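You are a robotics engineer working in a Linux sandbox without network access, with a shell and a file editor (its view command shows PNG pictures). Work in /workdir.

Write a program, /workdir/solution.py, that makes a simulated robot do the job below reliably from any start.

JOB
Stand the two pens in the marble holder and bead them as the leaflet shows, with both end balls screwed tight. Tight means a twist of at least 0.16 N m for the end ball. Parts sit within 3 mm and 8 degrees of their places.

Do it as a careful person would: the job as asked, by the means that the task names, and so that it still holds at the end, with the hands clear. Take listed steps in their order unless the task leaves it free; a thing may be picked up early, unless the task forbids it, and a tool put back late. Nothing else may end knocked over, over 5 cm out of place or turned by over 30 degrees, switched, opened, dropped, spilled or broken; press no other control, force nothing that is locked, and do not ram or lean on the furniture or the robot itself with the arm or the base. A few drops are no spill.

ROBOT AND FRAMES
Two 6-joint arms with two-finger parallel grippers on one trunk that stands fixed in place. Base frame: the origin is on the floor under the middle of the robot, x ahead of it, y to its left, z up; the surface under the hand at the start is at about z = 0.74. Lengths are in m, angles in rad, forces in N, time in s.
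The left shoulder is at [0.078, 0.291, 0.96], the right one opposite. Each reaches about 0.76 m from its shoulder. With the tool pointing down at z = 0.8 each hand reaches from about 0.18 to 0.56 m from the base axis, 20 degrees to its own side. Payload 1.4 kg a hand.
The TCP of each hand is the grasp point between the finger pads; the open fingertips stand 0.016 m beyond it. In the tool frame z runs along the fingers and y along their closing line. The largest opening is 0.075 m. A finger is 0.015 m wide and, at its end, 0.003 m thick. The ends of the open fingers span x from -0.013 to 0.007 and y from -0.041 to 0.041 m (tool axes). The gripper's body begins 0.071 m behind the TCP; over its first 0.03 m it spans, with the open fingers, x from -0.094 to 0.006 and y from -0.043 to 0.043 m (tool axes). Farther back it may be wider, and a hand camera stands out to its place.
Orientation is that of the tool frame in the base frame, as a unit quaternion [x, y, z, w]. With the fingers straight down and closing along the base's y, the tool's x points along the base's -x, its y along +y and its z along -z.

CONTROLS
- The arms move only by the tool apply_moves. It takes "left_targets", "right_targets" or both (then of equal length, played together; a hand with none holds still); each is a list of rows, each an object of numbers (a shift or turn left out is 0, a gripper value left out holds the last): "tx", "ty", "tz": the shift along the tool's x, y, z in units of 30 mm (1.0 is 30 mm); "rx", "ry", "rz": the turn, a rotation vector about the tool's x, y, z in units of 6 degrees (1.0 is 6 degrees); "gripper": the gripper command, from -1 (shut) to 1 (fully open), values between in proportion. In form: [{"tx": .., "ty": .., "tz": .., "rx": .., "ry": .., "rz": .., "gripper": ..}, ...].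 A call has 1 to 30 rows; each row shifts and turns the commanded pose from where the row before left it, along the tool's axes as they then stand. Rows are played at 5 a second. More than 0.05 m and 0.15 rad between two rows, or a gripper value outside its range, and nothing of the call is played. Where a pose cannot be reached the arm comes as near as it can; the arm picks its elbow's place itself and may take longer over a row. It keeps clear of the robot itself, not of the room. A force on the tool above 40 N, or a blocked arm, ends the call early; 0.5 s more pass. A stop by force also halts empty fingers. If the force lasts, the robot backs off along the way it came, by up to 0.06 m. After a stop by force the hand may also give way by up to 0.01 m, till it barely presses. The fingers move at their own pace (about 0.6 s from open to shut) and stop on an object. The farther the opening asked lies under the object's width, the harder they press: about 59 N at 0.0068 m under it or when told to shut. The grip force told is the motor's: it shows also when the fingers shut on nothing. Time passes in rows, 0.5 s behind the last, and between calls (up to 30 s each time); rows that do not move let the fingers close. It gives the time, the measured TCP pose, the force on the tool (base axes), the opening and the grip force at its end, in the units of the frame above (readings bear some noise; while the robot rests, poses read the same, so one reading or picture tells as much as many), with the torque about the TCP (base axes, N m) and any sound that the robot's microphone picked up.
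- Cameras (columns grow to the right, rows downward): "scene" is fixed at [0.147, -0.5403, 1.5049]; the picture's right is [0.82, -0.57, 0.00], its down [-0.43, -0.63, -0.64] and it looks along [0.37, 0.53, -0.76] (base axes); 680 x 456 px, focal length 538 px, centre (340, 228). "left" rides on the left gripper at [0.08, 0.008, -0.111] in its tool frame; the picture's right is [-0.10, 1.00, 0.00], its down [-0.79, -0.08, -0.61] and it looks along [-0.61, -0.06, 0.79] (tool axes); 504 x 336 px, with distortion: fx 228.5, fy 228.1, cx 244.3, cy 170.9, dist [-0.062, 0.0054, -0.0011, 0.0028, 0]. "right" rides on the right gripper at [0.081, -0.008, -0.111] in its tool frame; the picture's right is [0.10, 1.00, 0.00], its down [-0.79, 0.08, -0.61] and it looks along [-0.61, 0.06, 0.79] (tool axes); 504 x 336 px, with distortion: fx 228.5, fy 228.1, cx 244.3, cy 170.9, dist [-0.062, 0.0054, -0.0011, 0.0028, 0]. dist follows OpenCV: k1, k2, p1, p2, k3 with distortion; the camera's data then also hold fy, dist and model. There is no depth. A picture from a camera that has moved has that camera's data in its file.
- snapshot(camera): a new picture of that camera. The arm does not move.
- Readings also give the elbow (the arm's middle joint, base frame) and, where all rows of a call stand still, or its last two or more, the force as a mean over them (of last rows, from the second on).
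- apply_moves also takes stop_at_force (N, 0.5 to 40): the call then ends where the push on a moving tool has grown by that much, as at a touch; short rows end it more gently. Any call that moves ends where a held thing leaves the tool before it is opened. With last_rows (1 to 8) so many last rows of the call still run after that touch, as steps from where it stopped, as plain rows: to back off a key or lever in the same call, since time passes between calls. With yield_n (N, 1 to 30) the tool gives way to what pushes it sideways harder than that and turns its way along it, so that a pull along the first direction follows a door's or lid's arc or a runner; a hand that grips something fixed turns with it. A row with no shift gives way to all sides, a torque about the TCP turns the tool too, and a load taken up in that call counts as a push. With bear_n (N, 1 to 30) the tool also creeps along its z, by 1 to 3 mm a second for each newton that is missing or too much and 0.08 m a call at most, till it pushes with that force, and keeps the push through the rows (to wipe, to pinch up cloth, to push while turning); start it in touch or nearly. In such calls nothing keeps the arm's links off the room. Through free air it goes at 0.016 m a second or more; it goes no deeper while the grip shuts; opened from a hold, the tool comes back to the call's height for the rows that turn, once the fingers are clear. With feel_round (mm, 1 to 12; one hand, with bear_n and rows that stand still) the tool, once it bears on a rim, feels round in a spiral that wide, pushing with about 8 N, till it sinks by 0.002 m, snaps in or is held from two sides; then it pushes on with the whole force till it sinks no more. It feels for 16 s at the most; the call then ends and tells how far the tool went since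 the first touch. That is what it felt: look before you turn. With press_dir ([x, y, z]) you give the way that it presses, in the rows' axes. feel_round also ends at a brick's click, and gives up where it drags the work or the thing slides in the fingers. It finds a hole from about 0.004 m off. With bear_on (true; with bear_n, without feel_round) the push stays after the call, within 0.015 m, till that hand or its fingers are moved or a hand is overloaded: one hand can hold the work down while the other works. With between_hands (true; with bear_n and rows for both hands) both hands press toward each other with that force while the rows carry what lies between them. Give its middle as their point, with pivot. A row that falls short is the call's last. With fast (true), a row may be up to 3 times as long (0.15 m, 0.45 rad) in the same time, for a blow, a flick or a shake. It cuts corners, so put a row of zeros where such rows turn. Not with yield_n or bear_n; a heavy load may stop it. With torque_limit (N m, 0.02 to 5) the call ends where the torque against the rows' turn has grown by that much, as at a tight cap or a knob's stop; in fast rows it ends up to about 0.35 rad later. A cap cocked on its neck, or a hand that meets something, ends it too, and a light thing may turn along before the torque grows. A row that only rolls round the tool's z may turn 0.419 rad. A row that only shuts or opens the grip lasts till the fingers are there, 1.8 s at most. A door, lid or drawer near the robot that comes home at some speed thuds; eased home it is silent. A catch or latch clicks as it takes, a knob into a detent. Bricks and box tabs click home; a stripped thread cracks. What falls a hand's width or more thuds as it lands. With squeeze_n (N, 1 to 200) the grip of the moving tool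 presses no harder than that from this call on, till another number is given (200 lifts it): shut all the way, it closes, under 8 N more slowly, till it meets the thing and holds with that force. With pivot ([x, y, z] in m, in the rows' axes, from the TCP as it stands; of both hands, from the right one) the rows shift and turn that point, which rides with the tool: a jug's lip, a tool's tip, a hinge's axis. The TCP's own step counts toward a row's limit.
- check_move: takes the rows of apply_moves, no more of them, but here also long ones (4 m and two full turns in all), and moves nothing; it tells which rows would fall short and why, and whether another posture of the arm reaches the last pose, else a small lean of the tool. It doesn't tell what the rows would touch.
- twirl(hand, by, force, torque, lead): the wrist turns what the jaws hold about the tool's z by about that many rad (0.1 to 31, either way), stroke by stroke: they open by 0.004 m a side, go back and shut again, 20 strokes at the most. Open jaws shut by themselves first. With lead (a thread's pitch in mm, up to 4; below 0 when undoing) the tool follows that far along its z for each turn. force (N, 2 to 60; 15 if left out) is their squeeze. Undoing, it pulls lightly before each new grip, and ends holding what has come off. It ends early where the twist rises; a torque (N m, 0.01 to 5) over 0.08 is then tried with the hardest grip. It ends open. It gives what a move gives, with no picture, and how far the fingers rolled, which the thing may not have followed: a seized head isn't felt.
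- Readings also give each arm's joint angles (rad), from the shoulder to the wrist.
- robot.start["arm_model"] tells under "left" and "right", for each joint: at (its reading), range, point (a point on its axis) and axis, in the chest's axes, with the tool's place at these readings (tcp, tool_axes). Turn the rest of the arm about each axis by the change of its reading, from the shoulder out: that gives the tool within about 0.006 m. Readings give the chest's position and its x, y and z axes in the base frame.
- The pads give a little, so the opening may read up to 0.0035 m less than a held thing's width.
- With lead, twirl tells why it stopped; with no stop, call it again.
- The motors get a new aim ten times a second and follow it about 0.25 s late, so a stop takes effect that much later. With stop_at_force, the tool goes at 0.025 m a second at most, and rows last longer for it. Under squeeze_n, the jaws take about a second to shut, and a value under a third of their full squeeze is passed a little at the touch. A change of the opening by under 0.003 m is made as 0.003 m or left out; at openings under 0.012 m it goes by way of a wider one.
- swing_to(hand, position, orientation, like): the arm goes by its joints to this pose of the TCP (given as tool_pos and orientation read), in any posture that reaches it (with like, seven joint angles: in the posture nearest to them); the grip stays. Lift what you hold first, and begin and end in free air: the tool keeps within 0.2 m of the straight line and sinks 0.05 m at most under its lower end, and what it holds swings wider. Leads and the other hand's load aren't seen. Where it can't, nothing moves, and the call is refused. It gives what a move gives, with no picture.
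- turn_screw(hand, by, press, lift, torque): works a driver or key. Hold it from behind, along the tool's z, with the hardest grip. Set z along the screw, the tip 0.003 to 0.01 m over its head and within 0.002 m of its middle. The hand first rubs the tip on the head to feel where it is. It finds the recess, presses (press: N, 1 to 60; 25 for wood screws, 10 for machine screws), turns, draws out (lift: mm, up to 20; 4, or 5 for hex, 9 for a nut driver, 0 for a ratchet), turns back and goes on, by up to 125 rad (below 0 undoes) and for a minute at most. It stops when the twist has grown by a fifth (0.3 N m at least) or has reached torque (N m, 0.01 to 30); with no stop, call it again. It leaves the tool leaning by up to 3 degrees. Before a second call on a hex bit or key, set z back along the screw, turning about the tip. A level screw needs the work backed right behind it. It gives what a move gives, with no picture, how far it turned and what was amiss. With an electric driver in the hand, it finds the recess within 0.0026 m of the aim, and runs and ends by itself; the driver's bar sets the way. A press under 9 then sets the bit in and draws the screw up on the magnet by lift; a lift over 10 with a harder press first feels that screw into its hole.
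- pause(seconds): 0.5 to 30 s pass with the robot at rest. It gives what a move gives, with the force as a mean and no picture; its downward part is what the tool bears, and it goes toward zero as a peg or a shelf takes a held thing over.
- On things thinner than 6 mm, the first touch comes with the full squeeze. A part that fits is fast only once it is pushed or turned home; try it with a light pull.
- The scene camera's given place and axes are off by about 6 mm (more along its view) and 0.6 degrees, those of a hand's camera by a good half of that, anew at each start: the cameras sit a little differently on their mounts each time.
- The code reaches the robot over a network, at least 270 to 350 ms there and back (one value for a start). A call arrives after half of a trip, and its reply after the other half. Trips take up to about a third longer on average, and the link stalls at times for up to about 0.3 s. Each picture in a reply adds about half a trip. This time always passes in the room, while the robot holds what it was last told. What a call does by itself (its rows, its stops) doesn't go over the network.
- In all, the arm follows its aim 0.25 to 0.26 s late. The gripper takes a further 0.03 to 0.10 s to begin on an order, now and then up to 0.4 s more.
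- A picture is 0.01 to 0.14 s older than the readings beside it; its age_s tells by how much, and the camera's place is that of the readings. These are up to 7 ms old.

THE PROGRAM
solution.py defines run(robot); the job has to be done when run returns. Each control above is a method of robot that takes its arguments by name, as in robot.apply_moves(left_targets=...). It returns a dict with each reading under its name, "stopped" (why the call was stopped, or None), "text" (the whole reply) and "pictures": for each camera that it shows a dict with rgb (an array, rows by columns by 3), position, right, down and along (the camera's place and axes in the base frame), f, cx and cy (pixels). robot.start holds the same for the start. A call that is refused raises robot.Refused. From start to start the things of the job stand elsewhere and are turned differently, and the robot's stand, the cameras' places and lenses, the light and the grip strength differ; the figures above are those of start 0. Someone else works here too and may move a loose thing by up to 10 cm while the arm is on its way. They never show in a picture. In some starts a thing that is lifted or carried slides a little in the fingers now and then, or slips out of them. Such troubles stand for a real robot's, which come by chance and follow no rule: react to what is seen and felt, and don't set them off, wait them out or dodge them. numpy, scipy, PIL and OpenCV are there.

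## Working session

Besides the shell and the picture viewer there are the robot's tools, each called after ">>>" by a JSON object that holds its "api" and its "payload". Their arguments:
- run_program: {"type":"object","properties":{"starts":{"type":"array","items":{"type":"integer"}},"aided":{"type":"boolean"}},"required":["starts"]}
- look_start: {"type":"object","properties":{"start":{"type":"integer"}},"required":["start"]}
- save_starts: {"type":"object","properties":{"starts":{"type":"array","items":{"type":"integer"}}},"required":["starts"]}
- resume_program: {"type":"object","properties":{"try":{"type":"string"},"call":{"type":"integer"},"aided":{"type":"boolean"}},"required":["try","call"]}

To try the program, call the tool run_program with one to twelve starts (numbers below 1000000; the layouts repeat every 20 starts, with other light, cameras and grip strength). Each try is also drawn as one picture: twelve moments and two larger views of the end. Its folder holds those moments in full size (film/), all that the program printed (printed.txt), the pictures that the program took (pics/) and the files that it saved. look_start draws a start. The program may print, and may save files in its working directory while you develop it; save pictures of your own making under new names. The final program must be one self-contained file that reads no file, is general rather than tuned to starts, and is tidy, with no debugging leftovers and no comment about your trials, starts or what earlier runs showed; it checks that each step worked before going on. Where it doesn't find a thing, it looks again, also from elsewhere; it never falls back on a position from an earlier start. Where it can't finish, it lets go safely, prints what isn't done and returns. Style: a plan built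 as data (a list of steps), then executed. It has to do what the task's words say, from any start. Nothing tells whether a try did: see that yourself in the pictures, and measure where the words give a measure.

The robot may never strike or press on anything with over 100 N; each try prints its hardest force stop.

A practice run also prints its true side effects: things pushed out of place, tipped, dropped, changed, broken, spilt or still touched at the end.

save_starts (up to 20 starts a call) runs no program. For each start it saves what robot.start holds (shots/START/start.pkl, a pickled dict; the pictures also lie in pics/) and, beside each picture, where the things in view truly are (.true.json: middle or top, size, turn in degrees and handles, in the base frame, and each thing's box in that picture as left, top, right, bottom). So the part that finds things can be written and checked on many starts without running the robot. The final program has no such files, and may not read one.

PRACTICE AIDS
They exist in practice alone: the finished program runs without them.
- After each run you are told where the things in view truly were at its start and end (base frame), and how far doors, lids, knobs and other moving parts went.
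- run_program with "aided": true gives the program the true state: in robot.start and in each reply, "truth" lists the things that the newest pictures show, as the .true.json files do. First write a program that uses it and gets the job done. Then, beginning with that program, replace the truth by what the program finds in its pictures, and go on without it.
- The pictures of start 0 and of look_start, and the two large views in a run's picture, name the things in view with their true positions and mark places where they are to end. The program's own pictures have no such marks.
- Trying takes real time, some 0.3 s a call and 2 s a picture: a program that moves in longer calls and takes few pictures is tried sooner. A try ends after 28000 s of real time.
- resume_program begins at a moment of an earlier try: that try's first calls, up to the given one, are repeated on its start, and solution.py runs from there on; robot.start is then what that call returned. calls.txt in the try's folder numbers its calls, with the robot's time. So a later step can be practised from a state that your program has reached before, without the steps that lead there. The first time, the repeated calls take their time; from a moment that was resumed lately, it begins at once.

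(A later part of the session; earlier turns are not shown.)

View /workdir/tmp/m0.png

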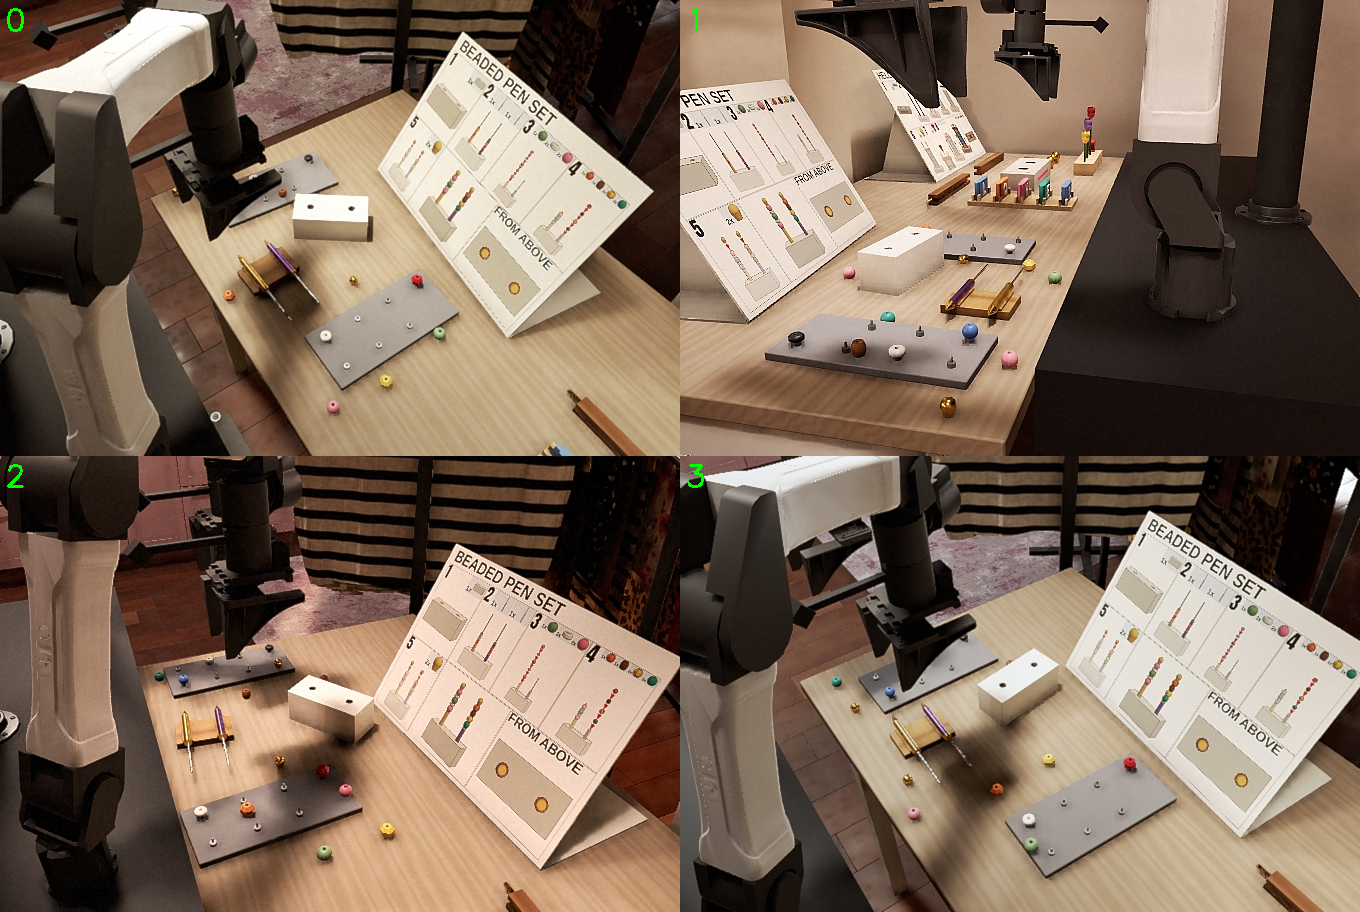

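View /workdir/tmp/m1.png

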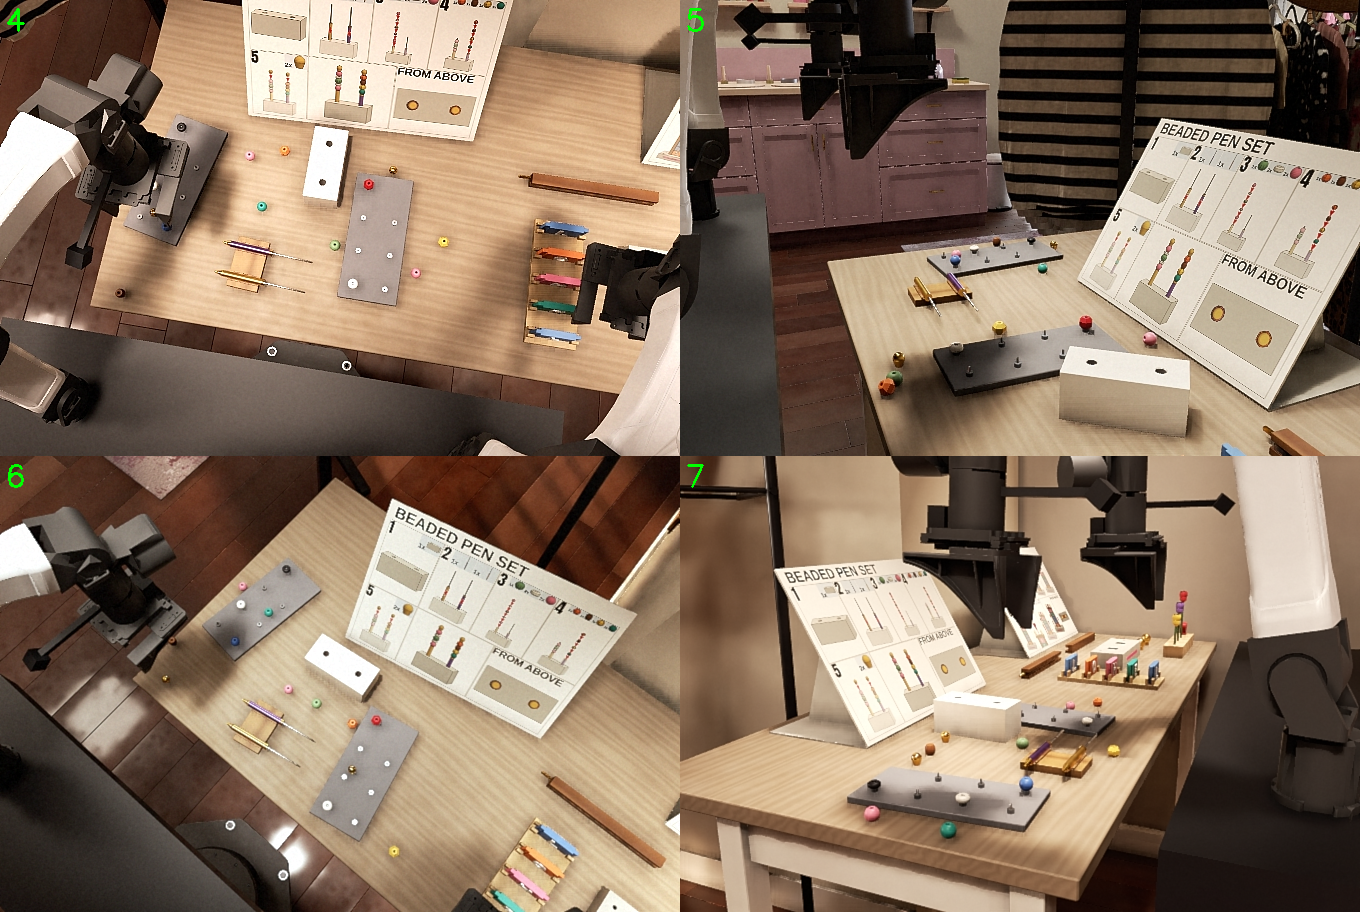

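View /workdir/tmp/m2.png

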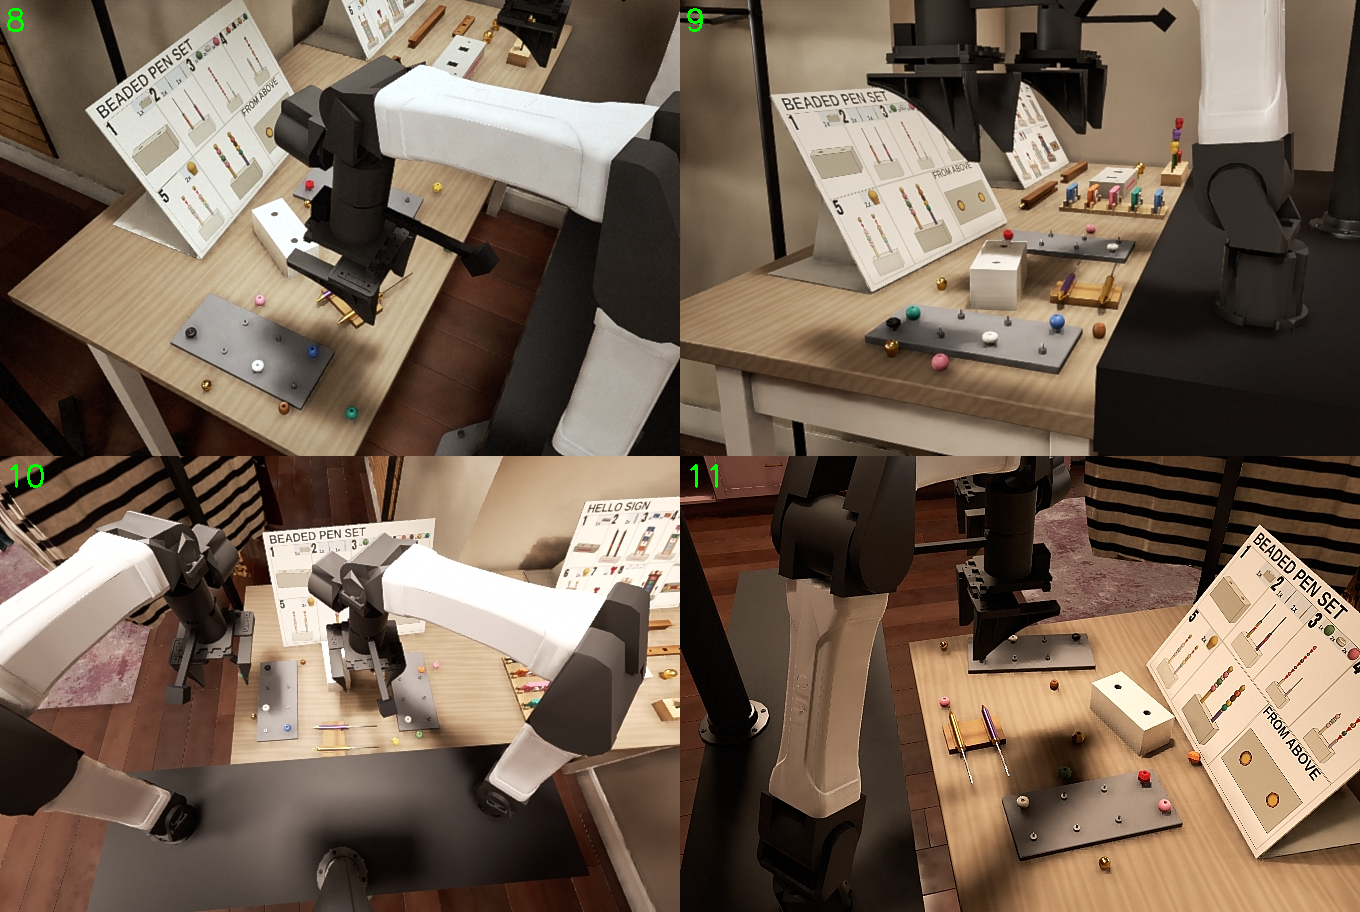

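View /workdir/tmp/m3.png

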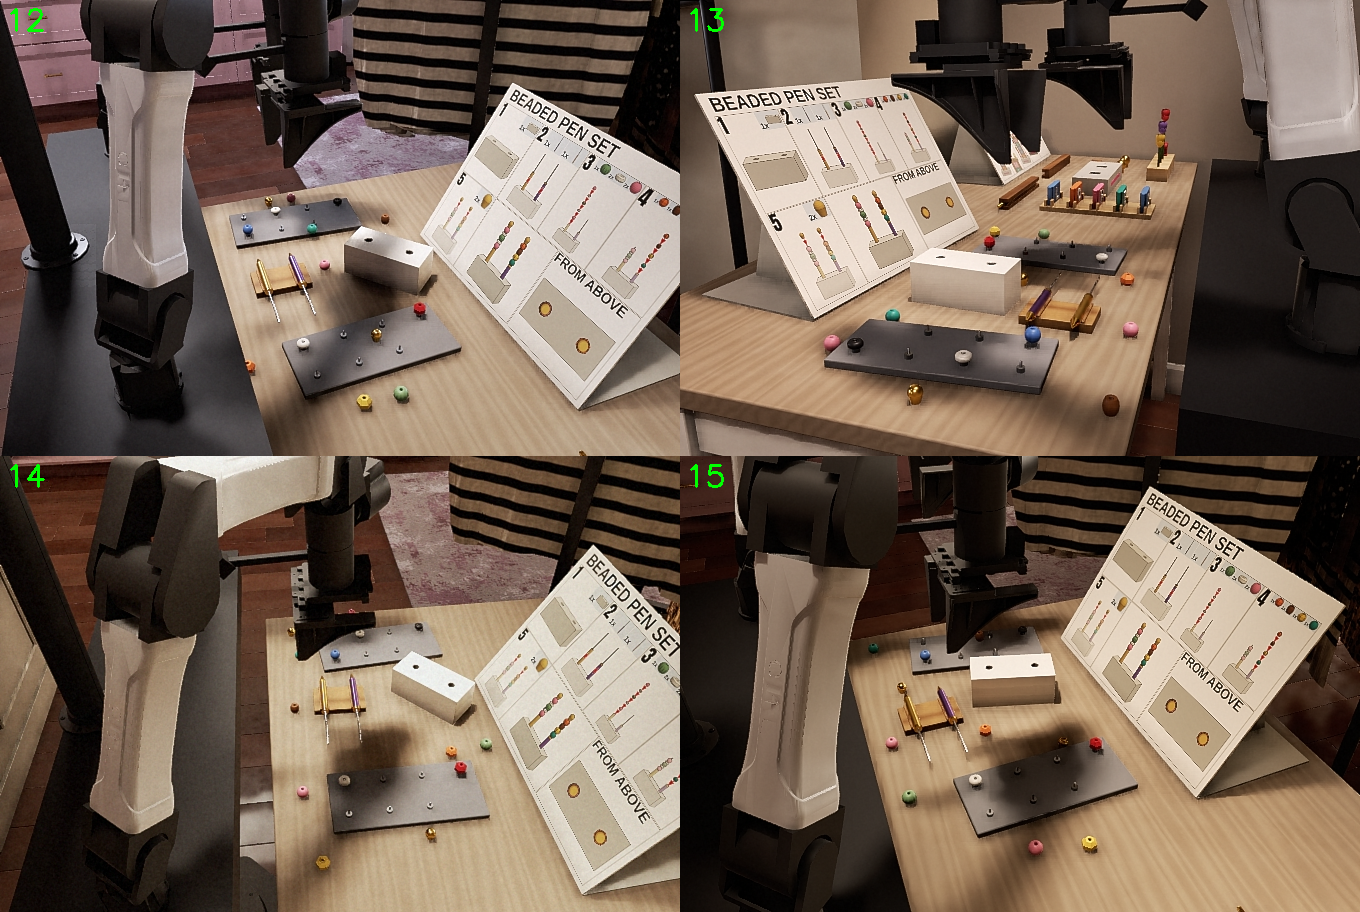

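View /workdir/tmp/m4.png

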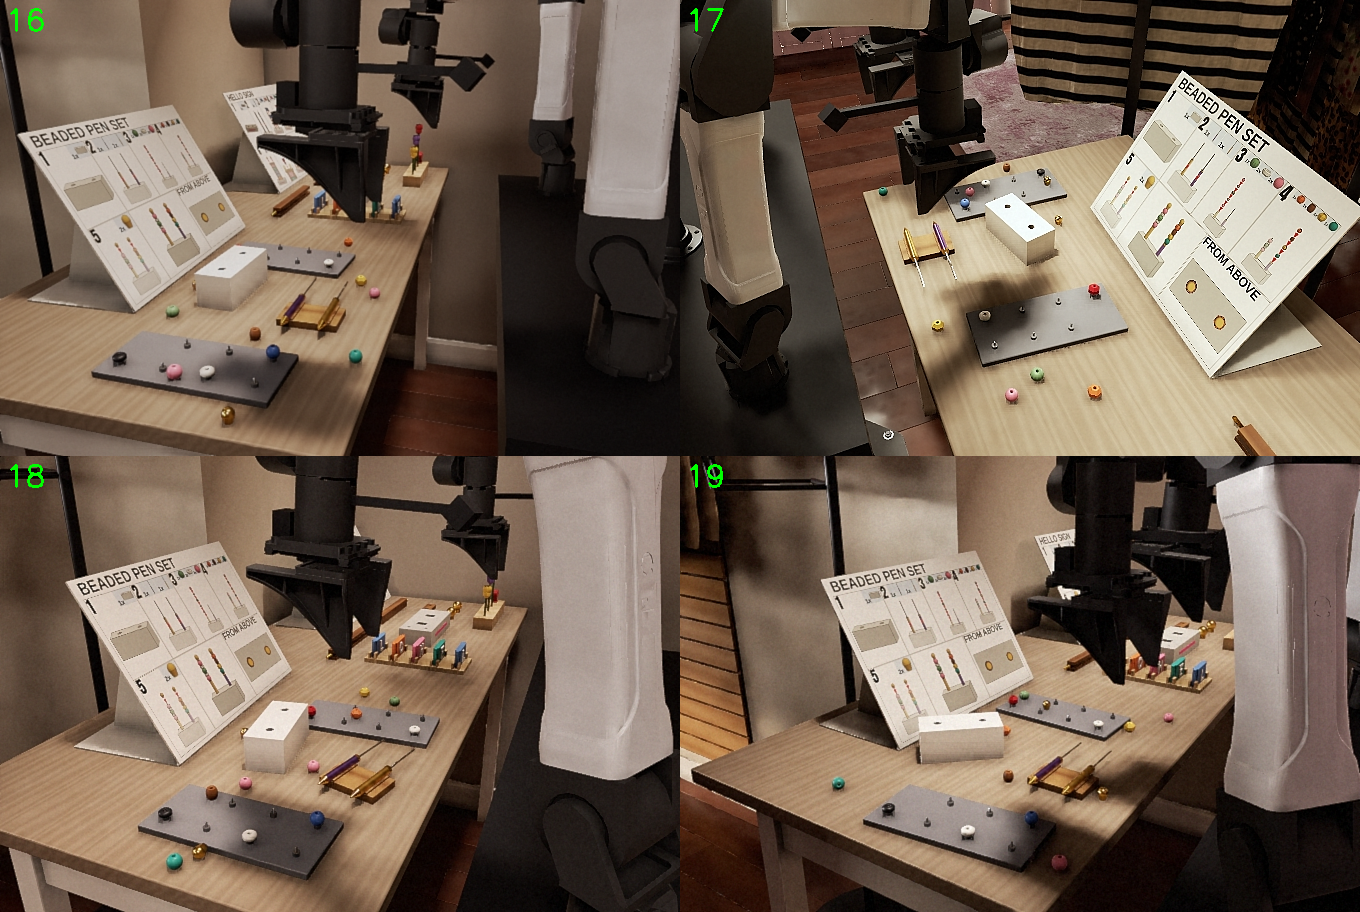

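```bash
cd /workdir; python3 -c "
import json,pickle,numpy as np
for s in range(20):
    T={}
    al=[]
    for c in ['scene','left','right']:
        for t in json.load(open(f'shots/{s}/pics/000_{c}.true.json'))['things']:
            k=(t['name'],tuple(t['centre']))
            if k not in T: T[k]=t
    d=pickle.load(open(f'shots/{s}/start.pkl','rb'))
    print('---',s,d['left_tool_pos'],d['right_tool_pos'],'cam',d['pictures']['scene']['position'],d['pictures']['scene']['f'],d['chest position'], d['pictures']['left']['f'],d['pictures']['right']['f'])
    out=[]
    for k,t in T.items():
        c=t['centre']
        nm=t['name'].split()[0]
        out.append(f\"{nm}({c[0]:.3f},{c[1]:.3f},{c[2]:.3f}\"+(f\",y{t['yaw']:.0f}\" if nm in('marble','beadable','pen') else '')+(f\",T{t['tilt']}\" if t['tilt'] not in (0,90) else '')+')')
    print(' '.join(out))
"
```

```text
--- 0 [0.2857, 0.1718, 1.0187] [0.2674, -0.0558, 0.9791] cam [ 0.147  -0.5403  1.5049] 538.1 [0.0, -0.0, 0.9601] 228.5 228.5
marble(0.501,-0.004,0.768,y142) beadable(0.332,-0.058,0.758,y-176) round(0.315,-0.286,0.748) disc(0.437,0.170,0.759) melon(0.517,-0.283,0.748) disc(0.365,-0.192,0.759) round(0.452,0.245,0.748) beadable(0.385,-0.055,0.758,y4) round(0.337,0.236,0.748) hexagon(0.400,-0.298,0.748) barrel(0.465,0.107,0.758) hexagon(0.278,-0.036,0.748) end(0.301,0.231,0.749) end(0.464,-0.127,0.749) pen(0.357,-0.028,0.747,y-87) spare(0.373,0.119,0.763)
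--- 1 [0.2719, 0.2863, 1.0321] [0.3078, -0.3774, 0.9774] cam [0.0843 0.7879 1.0697] 614.0 [0.0001, -0.0001, 0.96] 228.5 228.5
marble(0.445,0.016,0.768,y82) beadable(0.277,0.068,0.758,y179) round(0.521,0.038,0.748) disc(0.346,0.259,0.759) melon(0.229,-0.011,0.748) disc(0.315,-0.092,0.759) round(0.233,0.230,0.748) beadable(0.331,0.066,0.758,y-1) round(0.400,0.167,0.748) hexagon(0.275,-0.050,0.748) barrel(0.389,0.261,0.758) hexagon(0.497,-0.192,0.748) end(0.265,0.329,0.749) end(0.379,-0.059,0.747,T93) letter(0.328,-0.440,0.769) letter(0.282,-0.440,0.769)
--- 2 [0.3024, 0.1414, 0.9791] [0.2636, -0.0735, 0.979] cam [ 0.1412 -0.7844  1.3474] 615.0 [-0.0001, 0.0001, 0.9599] 228.5 228.5
marble(0.446,-0.009,0.768,y-56) beadable(0.213,0.014,0.758,y173) round(0.394,-0.191,0.758) disc(0.299,0.244,0.759) melon(0.328,-0.277,0.748) disc(0.198,-0.154,0.759) round(0.481,0.111,0.748) beadable(0.267,0.007,0.758,y-6) round(0.203,0.238,0.748) hexagon(0.419,-0.273,0.748) barrel(0.336,0.119,0.748) hexagon(0.257,-0.173,0.758) end(0.416,0.181,0.759) end(0.332,-0.084,0.749) spare(0.240,0.187,0.763) bead(0.330,0.217,0.751)
--- 3 [0.3015, 0.1429, 0.979] [0.3132, -0.1149, 0.9792] cam [ 0.1098 -0.6666  1.4837] 618.5 [0.0, 0.0001, 0.9601] 228.5 228.5
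marble(0.544,-0.061,0.768,y-172) beadable(0.340,-0.069,0.758,y179) round(0.283,-0.168,0.748) disc(0.425,0.118,0.759) melon(0.383,-0.312,0.758) disc(0.404,-0.278,0.759) round(0.519,0.157,0.748) beadable(0.394,-0.071,0.758,y-1) round(0.306,0.154,0.748) hexagon(0.498,-0.203,0.748) barrel(0.576,0.011,0.748) hexagon(0.401,-0.203,0.748) end(0.305,0.076,0.749) end(0.304,-0.110,0.749) spare(0.365,0.062,0.763) pen(0.368,-0.041,0.747,y-92)
--- 4 [0.3315, 0.2158, 0.979] [0.2828, -0.4288, 0.9799] cam [ 0.1664 -0.0875  1.7907] 607.2 [0.0, 0.0001, 0.96] 228.5 228.5
marble(0.512,-0.012,0.768,y0) beadable(0.293,0.068,0.758,y177) round(0.353,-0.198,0.748) disc(0.432,0.288,0.759) melon(0.379,-0.050,0.748) disc(0.315,-0.092,0.759) round(0.519,0.131,0.748) beadable(0.346,0.064,0.758,y-3) round(0.428,0.091,0.748) hexagon(0.416,-0.239,0.748) barrel(0.235,0.304,0.748) hexagon(0.539,0.070,0.748) end(0.383,0.275,0.759) end(0.533,-0.132,0.749) letter(0.282,-0.440,0.769) letter(0.328,-0.440,0.769)
--- 5 [0.2484, 0.4753, 1.0025] [0.2607, -0.0813, 1.0233] cam [ 0.1794 -0.7616  1.1198] 618.8 [0.0, -0.0004, 0.96] 228.5 228.5
marble(0.501,-0.267,0.768,y-37) beadable(0.375,0.088,0.758,y-180) round(0.616,-0.143,0.748,T75) disc(0.510,0.272,0.759) melon(0.284,-0.120,0.748) disc(0.367,-0.092,0.759) round(0.470,0.252,0.758) beadable(0.429,0.088,0.758,y0) round(0.596,0.155,0.748) hexagon(0.444,-0.038,0.748) barrel(0.564,0.298,0.758) hexagon(0.272,-0.136,0.749,T50) end(0.669,0.264,0.749) end(0.298,-0.077,0.749) bead(0.457,-0.121,0.751) pen(0.402,0.117,0.747,y-91)
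--- 6 [0.3274, 0.2197, 0.979] [0.2823, -0.4283, 0.9767] cam [ 0.2791 -0.2367  1.7818] 564.8 [-0.0001, 0.0001, 0.96] 228.5 228.5
marble(0.576,-0.003,0.768,y-84) beadable(0.370,0.016,0.758,y-170) round(0.483,0.054,0.748) disc(0.555,0.242,0.759) melon(0.496,-0.006,0.748) disc(0.361,-0.146,0.759) round(0.590,0.272,0.748) beadable(0.423,0.024,0.758,y10) round(0.578,0.188,0.758) hexagon(0.376,-0.286,0.748) barrel(0.412,0.296,0.748) hexagon(0.509,-0.084,0.748) end(0.347,0.249,0.749) end(0.439,-0.139,0.759) letter(0.382,-0.490,0.769) letter(0.428,-0.490,0.769)
--- 7 [0.3514, 0.2421, 0.9791] [0.2643, -0.0723, 0.9789] cam [0.1043 0.8218 1.0761] 626.4 [0.0, 0.0, 0.9601] 228.5 228.5
marble(0.540,-0.057,0.768,y178) beadable(0.343,0.009,0.758,y-179) round(0.438,-0.238,0.748) disc(0.425,0.219,0.759) melon(0.443,-0.014,0.748) disc(0.375,-0.131,0.759) round(0.512,0.277,0.748) beadable(0.397,0.009,0.758,y1) round(0.412,0.278,0.748) hexagon(0.306,-0.035,0.748) barrel(0.559,0.064,0.748) hexagon(0.399,-0.284,0.748) end(0.556,0.107,0.749) end(0.565,0.006,0.749) spare(0.368,0.159,0.763) bead(0.456,0.192,0.751)
--- 8 [0.325, 0.2245, 0.9792] [0.29, -0.4163, 0.9772] cam [0.1977 0.5987 1.4974] 562.7 [-0.0, -0.0002, 0.9601] 228.5 228.5
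marble(0.577,0.052,0.768,y150) beadable(0.386,0.084,0.758,y158) round(0.525,-0.059,0.748) disc(0.484,0.278,0.759) melon(0.323,-0.082,0.748) disc(0.431,-0.096,0.759) round(0.551,0.173,0.748) beadable(0.435,0.063,0.758,y-22) round(0.334,0.272,0.748) hexagon(0.397,-0.217,0.748) barrel(0.420,0.311,0.748) hexagon(0.579,-0.215,0.748) end(0.535,0.334,0.749) end(0.595,-0.057,0.749) letter(0.382,-0.440,0.769) spare(0.425,0.221,0.763)
--- 9 [0.3082, 0.2484, 0.978] [0.273, -0.0037, 0.9783] cam [0.0913 0.8006 1.0568] 626.4 [0.0001, -0.0002, 0.9599] 228.5 228.5
marble(0.381,0.040,0.768,y-77) beadable(0.238,-0.005,0.758,y-175) round(0.331,-0.297,0.748) disc(0.325,0.218,0.759) melon(0.194,-0.133,0.748) disc(0.264,-0.163,0.759) round(0.360,0.270,0.748) beadable(0.291,-0.001,0.758,y5) round(0.438,0.184,0.758) hexagon(0.195,-0.047,0.748) barrel(0.221,0.138,0.748) hexagon(0.402,-0.096,0.748) end(0.424,0.259,0.749) end(0.462,0.058,0.749) pen(0.262,0.026,0.747,y-86) spare(0.265,0.162,0.763)
--- 10 [0.2795, 0.1838, 1.0069] [0.2634, -0.0756, 0.9788] cam [ 0.019  -0.0053  1.4804] 299.8 [-0.0, -0.0002, 0.96] 228.5 228.5
marble(0.432,-0.020,0.768,y4) beadable(0.204,-0.029,0.758,y178) round(0.422,-0.303,0.748) disc(0.325,0.168,0.759) melon(0.226,-0.216,0.748) disc(0.265,-0.192,0.759) round(0.176,0.082,0.748) beadable(0.258,-0.032,0.758,y-2) round(0.433,0.235,0.748) hexagon(0.214,-0.153,0.748) barrel(0.463,0.071,0.748) hexagon(0.406,-0.255,0.758) end(0.306,0.201,0.749) end(0.389,-0.145,0.749) pen(0.233,-0.001,0.747,y-93) spare(0.265,0.112,0.763)
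--- 11 [0.3162, 0.2362, 0.9791] [0.2722, -0.0311, 0.9792] cam [ 0.1669 -0.6738  1.4158] 610.6 [0.0001, -0.0002, 0.9601] 228.5 228.5
marble(0.525,-0.013,0.768,y-73) beadable(0.252,-0.011,0.758,y-178) round(0.503,-0.195,0.758) disc(0.396,0.242,0.759) melon(0.391,-0.095,0.748) disc(0.315,-0.142,0.759) round(0.245,0.105,0.748) beadable(0.305,-0.010,0.758,y3) round(0.387,0.282,0.748) hexagon(0.435,-0.028,0.748) barrel(0.436,0.105,0.748) hexagon(0.592,-0.113,0.750,T40) end(0.268,0.263,0.749) end(0.393,-0.256,0.749) spare(0.327,0.198,0.763) pen(0.277,0.018,0.747,y-88)
--- 12 [0.2984, 0.149, 0.9794] [0.2641, -0.074, 1.0077] cam [ 0.1124 -0.7753  1.3451] 601.5 [-0.0001, 0.0, 0.9601] 228.5 228.5
marble(0.436,-0.062,0.768,y-48) beadable(0.238,-0.055,0.758,y179) round(0.343,-0.015,0.748) disc(0.305,0.163,0.759) melon(0.351,-0.308,0.748) disc(0.255,-0.191,0.759) round(0.348,0.216,0.748) beadable(0.291,-0.057,0.758,y-1) round(0.351,0.081,0.758) hexagon(0.302,-0.305,0.748) barrel(0.492,0.082,0.748) hexagon(0.176,-0.198,0.748) end(0.303,0.216,0.749) end(0.356,-0.209,0.759) spare(0.241,0.110,0.763) bead(0.333,0.133,0.751)
--- 13 [0.3274, 0.2238, 0.9786] [0.2717, -0.034, 0.9791] cam [0.1511 0.7789 1.0717] 626.4 [-0.0002, 0.0, 0.9601] 228.5 228.5
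marble(0.452,0.067,0.768,y178) beadable(0.293,0.059,0.758,y-179) round(0.232,0.106,0.748) disc(0.383,0.243,0.759) melon(0.427,-0.222,0.748) disc(0.305,-0.103,0.759) round(0.539,0.241,0.748) beadable(0.347,0.059,0.758,y1) round(0.511,0.158,0.748) hexagon(0.501,-0.177,0.758) barrel(0.227,0.269,0.748) hexagon(0.259,-0.052,0.748) end(0.405,0.307,0.749) end(0.397,-0.006,0.749) spare(0.327,0.183,0.763) bead(0.415,0.217,0.751)
--- 14 [0.2672, 0.2917, 1.0308] [0.2718, -0.0112, 0.9796] cam [ 0.2422 -0.6362  1.4801] 582.7 [0.0001, 0.0001, 0.96] 228.5 228.5
marble(0.491,0.083,0.768,y-46) beadable(0.301,0.065,0.758,y179) round(0.251,-0.097,0.748) disc(0.389,0.257,0.759) melon(0.554,-0.039,0.748) disc(0.315,-0.092,0.759) round(0.383,0.338,0.748) beadable(0.355,0.063,0.758,y-1) round(0.268,0.221,0.748) hexagon(0.270,-0.218,0.748) barrel(0.250,0.081,0.748) hexagon(0.494,-0.047,0.748) end(0.256,0.292,0.749) end(0.426,-0.192,0.749) pen(0.329,0.093,0.747,y-92) spare(0.334,0.197,0.763)
--- 15 [0.3255, 0.2766, 1.0128] [0.2725, -0.0189, 0.9796] cam [ 0.1423 -0.6508  1.3702] 626.4 [-0.0001, -0.0001, 0.9601] 228.5 228.5
marble(0.409,0.103,0.768,y165) beadable(0.243,0.059,0.758,y-179) round(0.329,-0.202,0.748) disc(0.365,0.272,0.759) melon(0.203,-0.068,0.748) disc(0.291,-0.079,0.759) round(0.202,0.044,0.748) beadable(0.297,0.059,0.758,y1) round(0.220,0.300,0.748) hexagon(0.393,-0.219,0.748) barrel(0.404,0.259,0.758) hexagon(0.338,0.024,0.748) end(0.243,0.169,0.749) end(0.435,-0.042,0.749) spare(0.297,0.226,0.763) pen(0.270,0.088,0.747,y-90)
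--- 16 [0.3029, 0.2536, 0.9778] [0.2994, -0.3994, 0.9773] cam [0.1921 0.7744 1.1206] 549.9 [0.0001, 0.0, 0.9599] 228.5 228.5
marble(0.572,0.026,0.768,y-92) beadable(0.393,0.059,0.758,y-179) round(0.346,-0.010,0.748) disc(0.489,0.273,0.759) melon(0.624,0.127,0.748) disc(0.445,-0.091,0.759) round(0.527,0.282,0.758) beadable(0.447,0.059,0.758,y1) round(0.332,0.180,0.748) hexagon(0.378,-0.052,0.748) barrel(0.478,0.159,0.748) hexagon(0.445,-0.233,0.748) end(0.436,0.329,0.749) letter(0.382,-0.440,0.769) letter(0.428,-0.440,0.769) spare(0.428,0.218,0.763)
--- 17 [0.3029, 0.138, 0.9796] [0.2924, -0.162, 0.9791] cam [ 0.18   -0.7987  1.4222] 580.1 [-0.0, -0.0, 0.9601] 228.5 228.5
marble(0.491,-0.057,0.768,y-77) beadable(0.300,-0.045,0.758,y178) round(0.353,-0.364,0.748) disc(0.488,0.113,0.759) melon(0.399,-0.346,0.748) disc(0.365,-0.224,0.759) round(0.449,0.097,0.758) beadable(0.353,-0.048,0.758,y-2) round(0.293,0.178,0.748) hexagon(0.295,-0.206,0.748) barrel(0.554,0.166,0.748) hexagon(0.460,-0.402,0.748,T180) end(0.606,0.074,0.759) end(0.578,-0.039,0.749) spare(0.426,0.058,0.763) pen(0.328,-0.018,0.747,y-93)
--- 18 [0.3066, 0.1324, 1.0064] [0.2618, -0.4563, 0.9754] cam [0.1105 0.6428 1.1791] 581.5 [0.0001, -0.0, 0.96] 228.5 228.5
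marble(0.509,-0.056,0.768,y-80) beadable(0.329,-0.032,0.758,y166) round(0.434,-0.022,0.748) disc(0.425,0.168,0.759) melon(0.399,-0.293,0.748) disc(0.327,-0.173,0.759) round(0.500,0.056,0.748) beadable(0.381,-0.045,0.758,y-13) round(0.486,0.228,0.748) hexagon(0.465,-0.313,0.748) barrel(0.519,0.107,0.758) hexagon(0.436,-0.196,0.758) end(0.471,0.201,0.747,T93) end(0.582,-0.076,0.749) letter(0.332,-0.540,0.769) spare(0.365,0.112,0.763)
--- 19 [0.2598, 0.084, 1.0015] [0.2513, -0.1081, 1.0245] cam [0.0427 0.6525 1.1872] 626.4 [0.0001, -0.0, 0.9601] 228.5 228.5
marble(0.609,-0.064,0.768,y-137) beadable(0.393,-0.091,0.758,y-179) round(0.370,-0.372,0.748) disc(0.446,0.135,0.759) melon(0.637,-0.304,0.758) disc(0.454,-0.254,0.759) round(0.328,0.117,0.748) beadable(0.447,-0.091,0.758,y1) round(0.686,0.125,0.749,T74) hexagon(0.413,-0.294,0.748) barrel(0.493,-0.027,0.748) hexagon(0.588,-0.162,0.748) end(0.353,-0.055,0.749) end(0.574,-0.282,0.759) spare(0.393,0.073,0.763) pen(0.420,-0.062,0.747,y-90)
```

```bash
cd /workdir; cat > solution.py <<'EOF'
import numpy as np, pickle, os, sys, time
from scipy.spatial.transform import Rotation as Rot

def pose(r,h):
    return np.array(r[h+'_tool_pos']), Rot.from_quat(r[h+'_orientation'])

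def run(robot):
    print(os.getcwd(), os.listdir('.'), sys.version)
    print([a for a in dir(robot) if not a.startswith('__')])
    print(robot.start.keys())
    print(robot.start.get('truth'))
    r=robot.apply_moves(right_targets=[{'tx':0}]*2)
    print(r['text']); print(r.keys(), r['pictures'].keys())
    for i in range(3):
        r=robot.apply_moves(right_targets=[{'tx':0}]*2)
        print(r['clock'],r['right_tool_pos'],r['right_orientation'])
    r=robot.apply_moves(right_targets=[{'tx':-1,'tz':0.5}]*4)
    print(r['clock'],r['right_tool_pos'],r['right_orientation'])
    for i in range(3):
        r=robot.apply_moves(right_targets=[{'tx':0}]*2)
        print(r['clock'],r['right_tool_pos'],r['right_orientation'])
    for ax in ['tx','ty','tz']:
      for sg in [1,-1]:
        for i in range(10):
            r=robot.apply_moves(right_targets=[{ax:sg/30}])
            print(ax,sg,r['clock'],r['right_tool_pos'],r['right_orientation'],r['right_joint angles'],r['right_wrist_force'])
    r=robot.snapshot(camera='right')
    print(r['text']); print(r.keys())
    r=robot.check_move(right_targets=[{'tx':-20}])
    print(r)
    r=robot.pause(seconds=1)
    print(r['text'])
EOF
```

```text
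(no output)
```

>>> {"api": "run_program", "payload": {"starts": [0], "aided": true}}

```text
start 0: the program ran to its end; ended at 73 s after 71 calls; force stops 0; side effects: none; picture: runs/002_start0/film.png
truly, at the start (base frame, m): marble pen holder middle [0.501, -0.004, 0.768], turned 142.0 degrees; beadable pen middle [0.332, -0.058, 0.758], turned -176.0 degrees; round bead middle [0.315, -0.286, 0.748], turned -178.0 degrees; disc bead middle [0.437, 0.17, 0.759], turned -95.0 degrees; melon bead middle [0.517, -0.283, 0.748], turned -86.0 degrees; disc bead middle [0.365, -0.192, 0.759], turned -90.0 degrees; round bead middle [0.452, 0.245, 0.748], turned 104.0 degrees; beadable pen middle [0.385, -0.055, 0.758], turned 4.0 degrees; round bead middle [0.337, 0.236, 0.748], turned -97.0 degrees; hexagon bead middle [0.4, -0.298, 0.748], turned -143.0 degrees; barrel bead middle [0.465, 0.107, 0.758], turned 9.0 degrees; hexagon bead middle [0.278, -0.036, 0.748], turned -119.0 degrees; end ball middle [0.301, 0.231, 0.749], turned 146.0 degrees; end ball middle [0.464, -0.127, 0.749], turned -136.0 degrees; pen rest middle [0.357, -0.028, 0.747], turned -87.0 degrees; spare bead middle [0.373, 0.119, 0.763], turned -95.0 degrees
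truly, at the end (base frame, m): marble pen holder middle [0.501, -0.004, 0.768], turned 142.0 degrees; beadable pen middle [0.332, -0.058, 0.758], turned -176.0 degrees; round bead middle [0.315, -0.286, 0.748], turned -178.0 degrees; disc bead middle [0.437, 0.17, 0.759], turned -95.0 degrees; melon bead middle [0.517, -0.283, 0.748], turned -86.0 degrees; disc bead middle [0.365, -0.192, 0.759], turned -90.0 degrees; round bead middle [0.452, 0.245, 0.748], turned 104.0 degrees; beadable pen middle [0.385, -0.055, 0.758], turned 4.0 degrees; round bead middle [0.337, 0.236, 0.748], turned -97.0 degrees; hexagon bead middle [0.4, -0.298, 0.748], turned -143.0 degrees; barrel bead middle [0.465, 0.107, 0.758], turned 9.0 degrees; hexagon bead middle [0.278, -0.036, 0.748], turned -119.0 degrees; end ball middle [0.301, 0.231, 0.749], turned 146.0 degrees; end ball middle [0.464, -0.127, 0.749], turned -136.0 degrees; pen rest middle [0.357, -0.028, 0.747], turned -87.0 degrees; spare bead middle [0.373, 0.119, 0.763], turned -95.0 degrees
0.283, 0.748], 'size': [0.02, 0.02, 0.016], 'yaw': -86.0, 'tilt': 0, 'foot_top_z': [0.74, 0.756]}, {'name': 'disc bead', 'centre': [0.365, -0.192, 0.759], 'size': [0.017, 0.017, 0.008], 'yaw': -90.0, 'tilt': 0, 'foot_top_z': [0.755, 0.763]}, {'name': 'round bead', 'centre': [0.452, 0.245, 0.748], 'size': [0.018, 0.018, 0.016], 'yaw': 104.0, 'tilt': 0, 'foot_top_z': [0.74, 0.756]}, {'name': 'beadable pen', 'centre': [0.385, -0.055, 0.758], 'size': [0.011, 0.011, 0.162], 'yaw': 4.0, 'tilt': 90, 'foot_top_z': [0.751, 0.764]}, {'name': 'round bead', 'centre': [0.337, 0.236, 0.748], 'size': [0.018, 0.018, 0.016], 'yaw': -97.0, 'tilt': 0, 'foot_top_z': [0.74, 0.756]}, {'name': 'hexagon bead', 'centre': [0.4, -0.298, 0.748], 'size': [0.02,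 0.02, 0.016], 'yaw': -143.0, 'tilt': 0, 'foot_top_z': [0.74, 0.756]}, {'name': 'barrel bead', 'centre': [0.465, 0.107, 0.758], 'size': [0.016, 0.016, 0.016], 'yaw': 9.0, 'tilt': 0, 'foot_top_z': [0.75, 0.766]}, {'name': 'hexagon bead', 'centre': [0.278, -0.036, 0.748], 'size': [0.02, 0.02, 0.016], 'yaw': -119.0, 'tilt': 0, 'foot_top_z': [0.74, 0.756]}, {'name': 'end ball', 'centre': [0.301, 0.231, 0.749], 'size': [0.015, 0.015, 0.018], 'yaw': 146.0, 'tilt': 0, 'foot_top_z': [0.74, 0.758]}, {'name': 'end ball', 'centre': [0.464, -0.127, 0.749], 'size': [0.015, 0.015, 0.018], 'yaw': -136.0, 'tilt': 0, 'foot_top_z': [0.74, 0.758]}, {'name': 'pen rest', 'centre': [0.357, -0.028, 0.747], 'size': [0.056, 0.09, 0.015], 'yaw': -87.0, 'tilt': 0, 'foot_top_z': [0.74, 0.755]}, {'name': 'spare bead', 'centre': [0.373, 0.119, 0.763], 'size': [0.018, 0.018, 0.016], 'yaw': -95.0, 'tilt': 0, 'foot_top_z': [0.755, 0.771]}], 'pictures': {}}
clock: 72.6
left_tool_pos: [0.2857, 0.1717, 1.0186]
left_orientation: [0.002, 1.0, -0.002, -0.002]
left_wrist_force: [0.0, 0.0, 0.3]
left_mean force: [-0.34, 0.12, 0.06]
left_wrist_torque: [-0.03, -0.02, 0.01]
left_gripper_width: 0.075
left_grasp_force: 0.0
left_joint angles: [0.442, 0.112, 0.0, 1.553, 1.477, 1.566, 0.438]
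left_elbow: [0.105, 0.2789, 1.222]
right_tool_pos: [0.3887, -0.0552, 0.9199]
right_orientation: [0.0, 1.0, 0.002, 0.001]
right_wrist_force: [-2.8, -0.8, -0.4]
right_mean force: [-2.09, -1.46, -0.88]
right_wrist_torque: [0.03, 0.01, -0.01]
right_gripper_width: 0.075
right_grasp_force: 0.1
right_joint angles: [0.581, 0.714, 0.0, 1.096, 1.33, 1.569, 0.579]
right_elbow: [0.2211, -0.1939, 1.1601]
chest position: [0.0, -0.0, 0.9601]
chest axes: [[1.0, 0.0, 0.0], [0.0, 1.0, 0.0], [0.0, 0.0, 1.0]]
```

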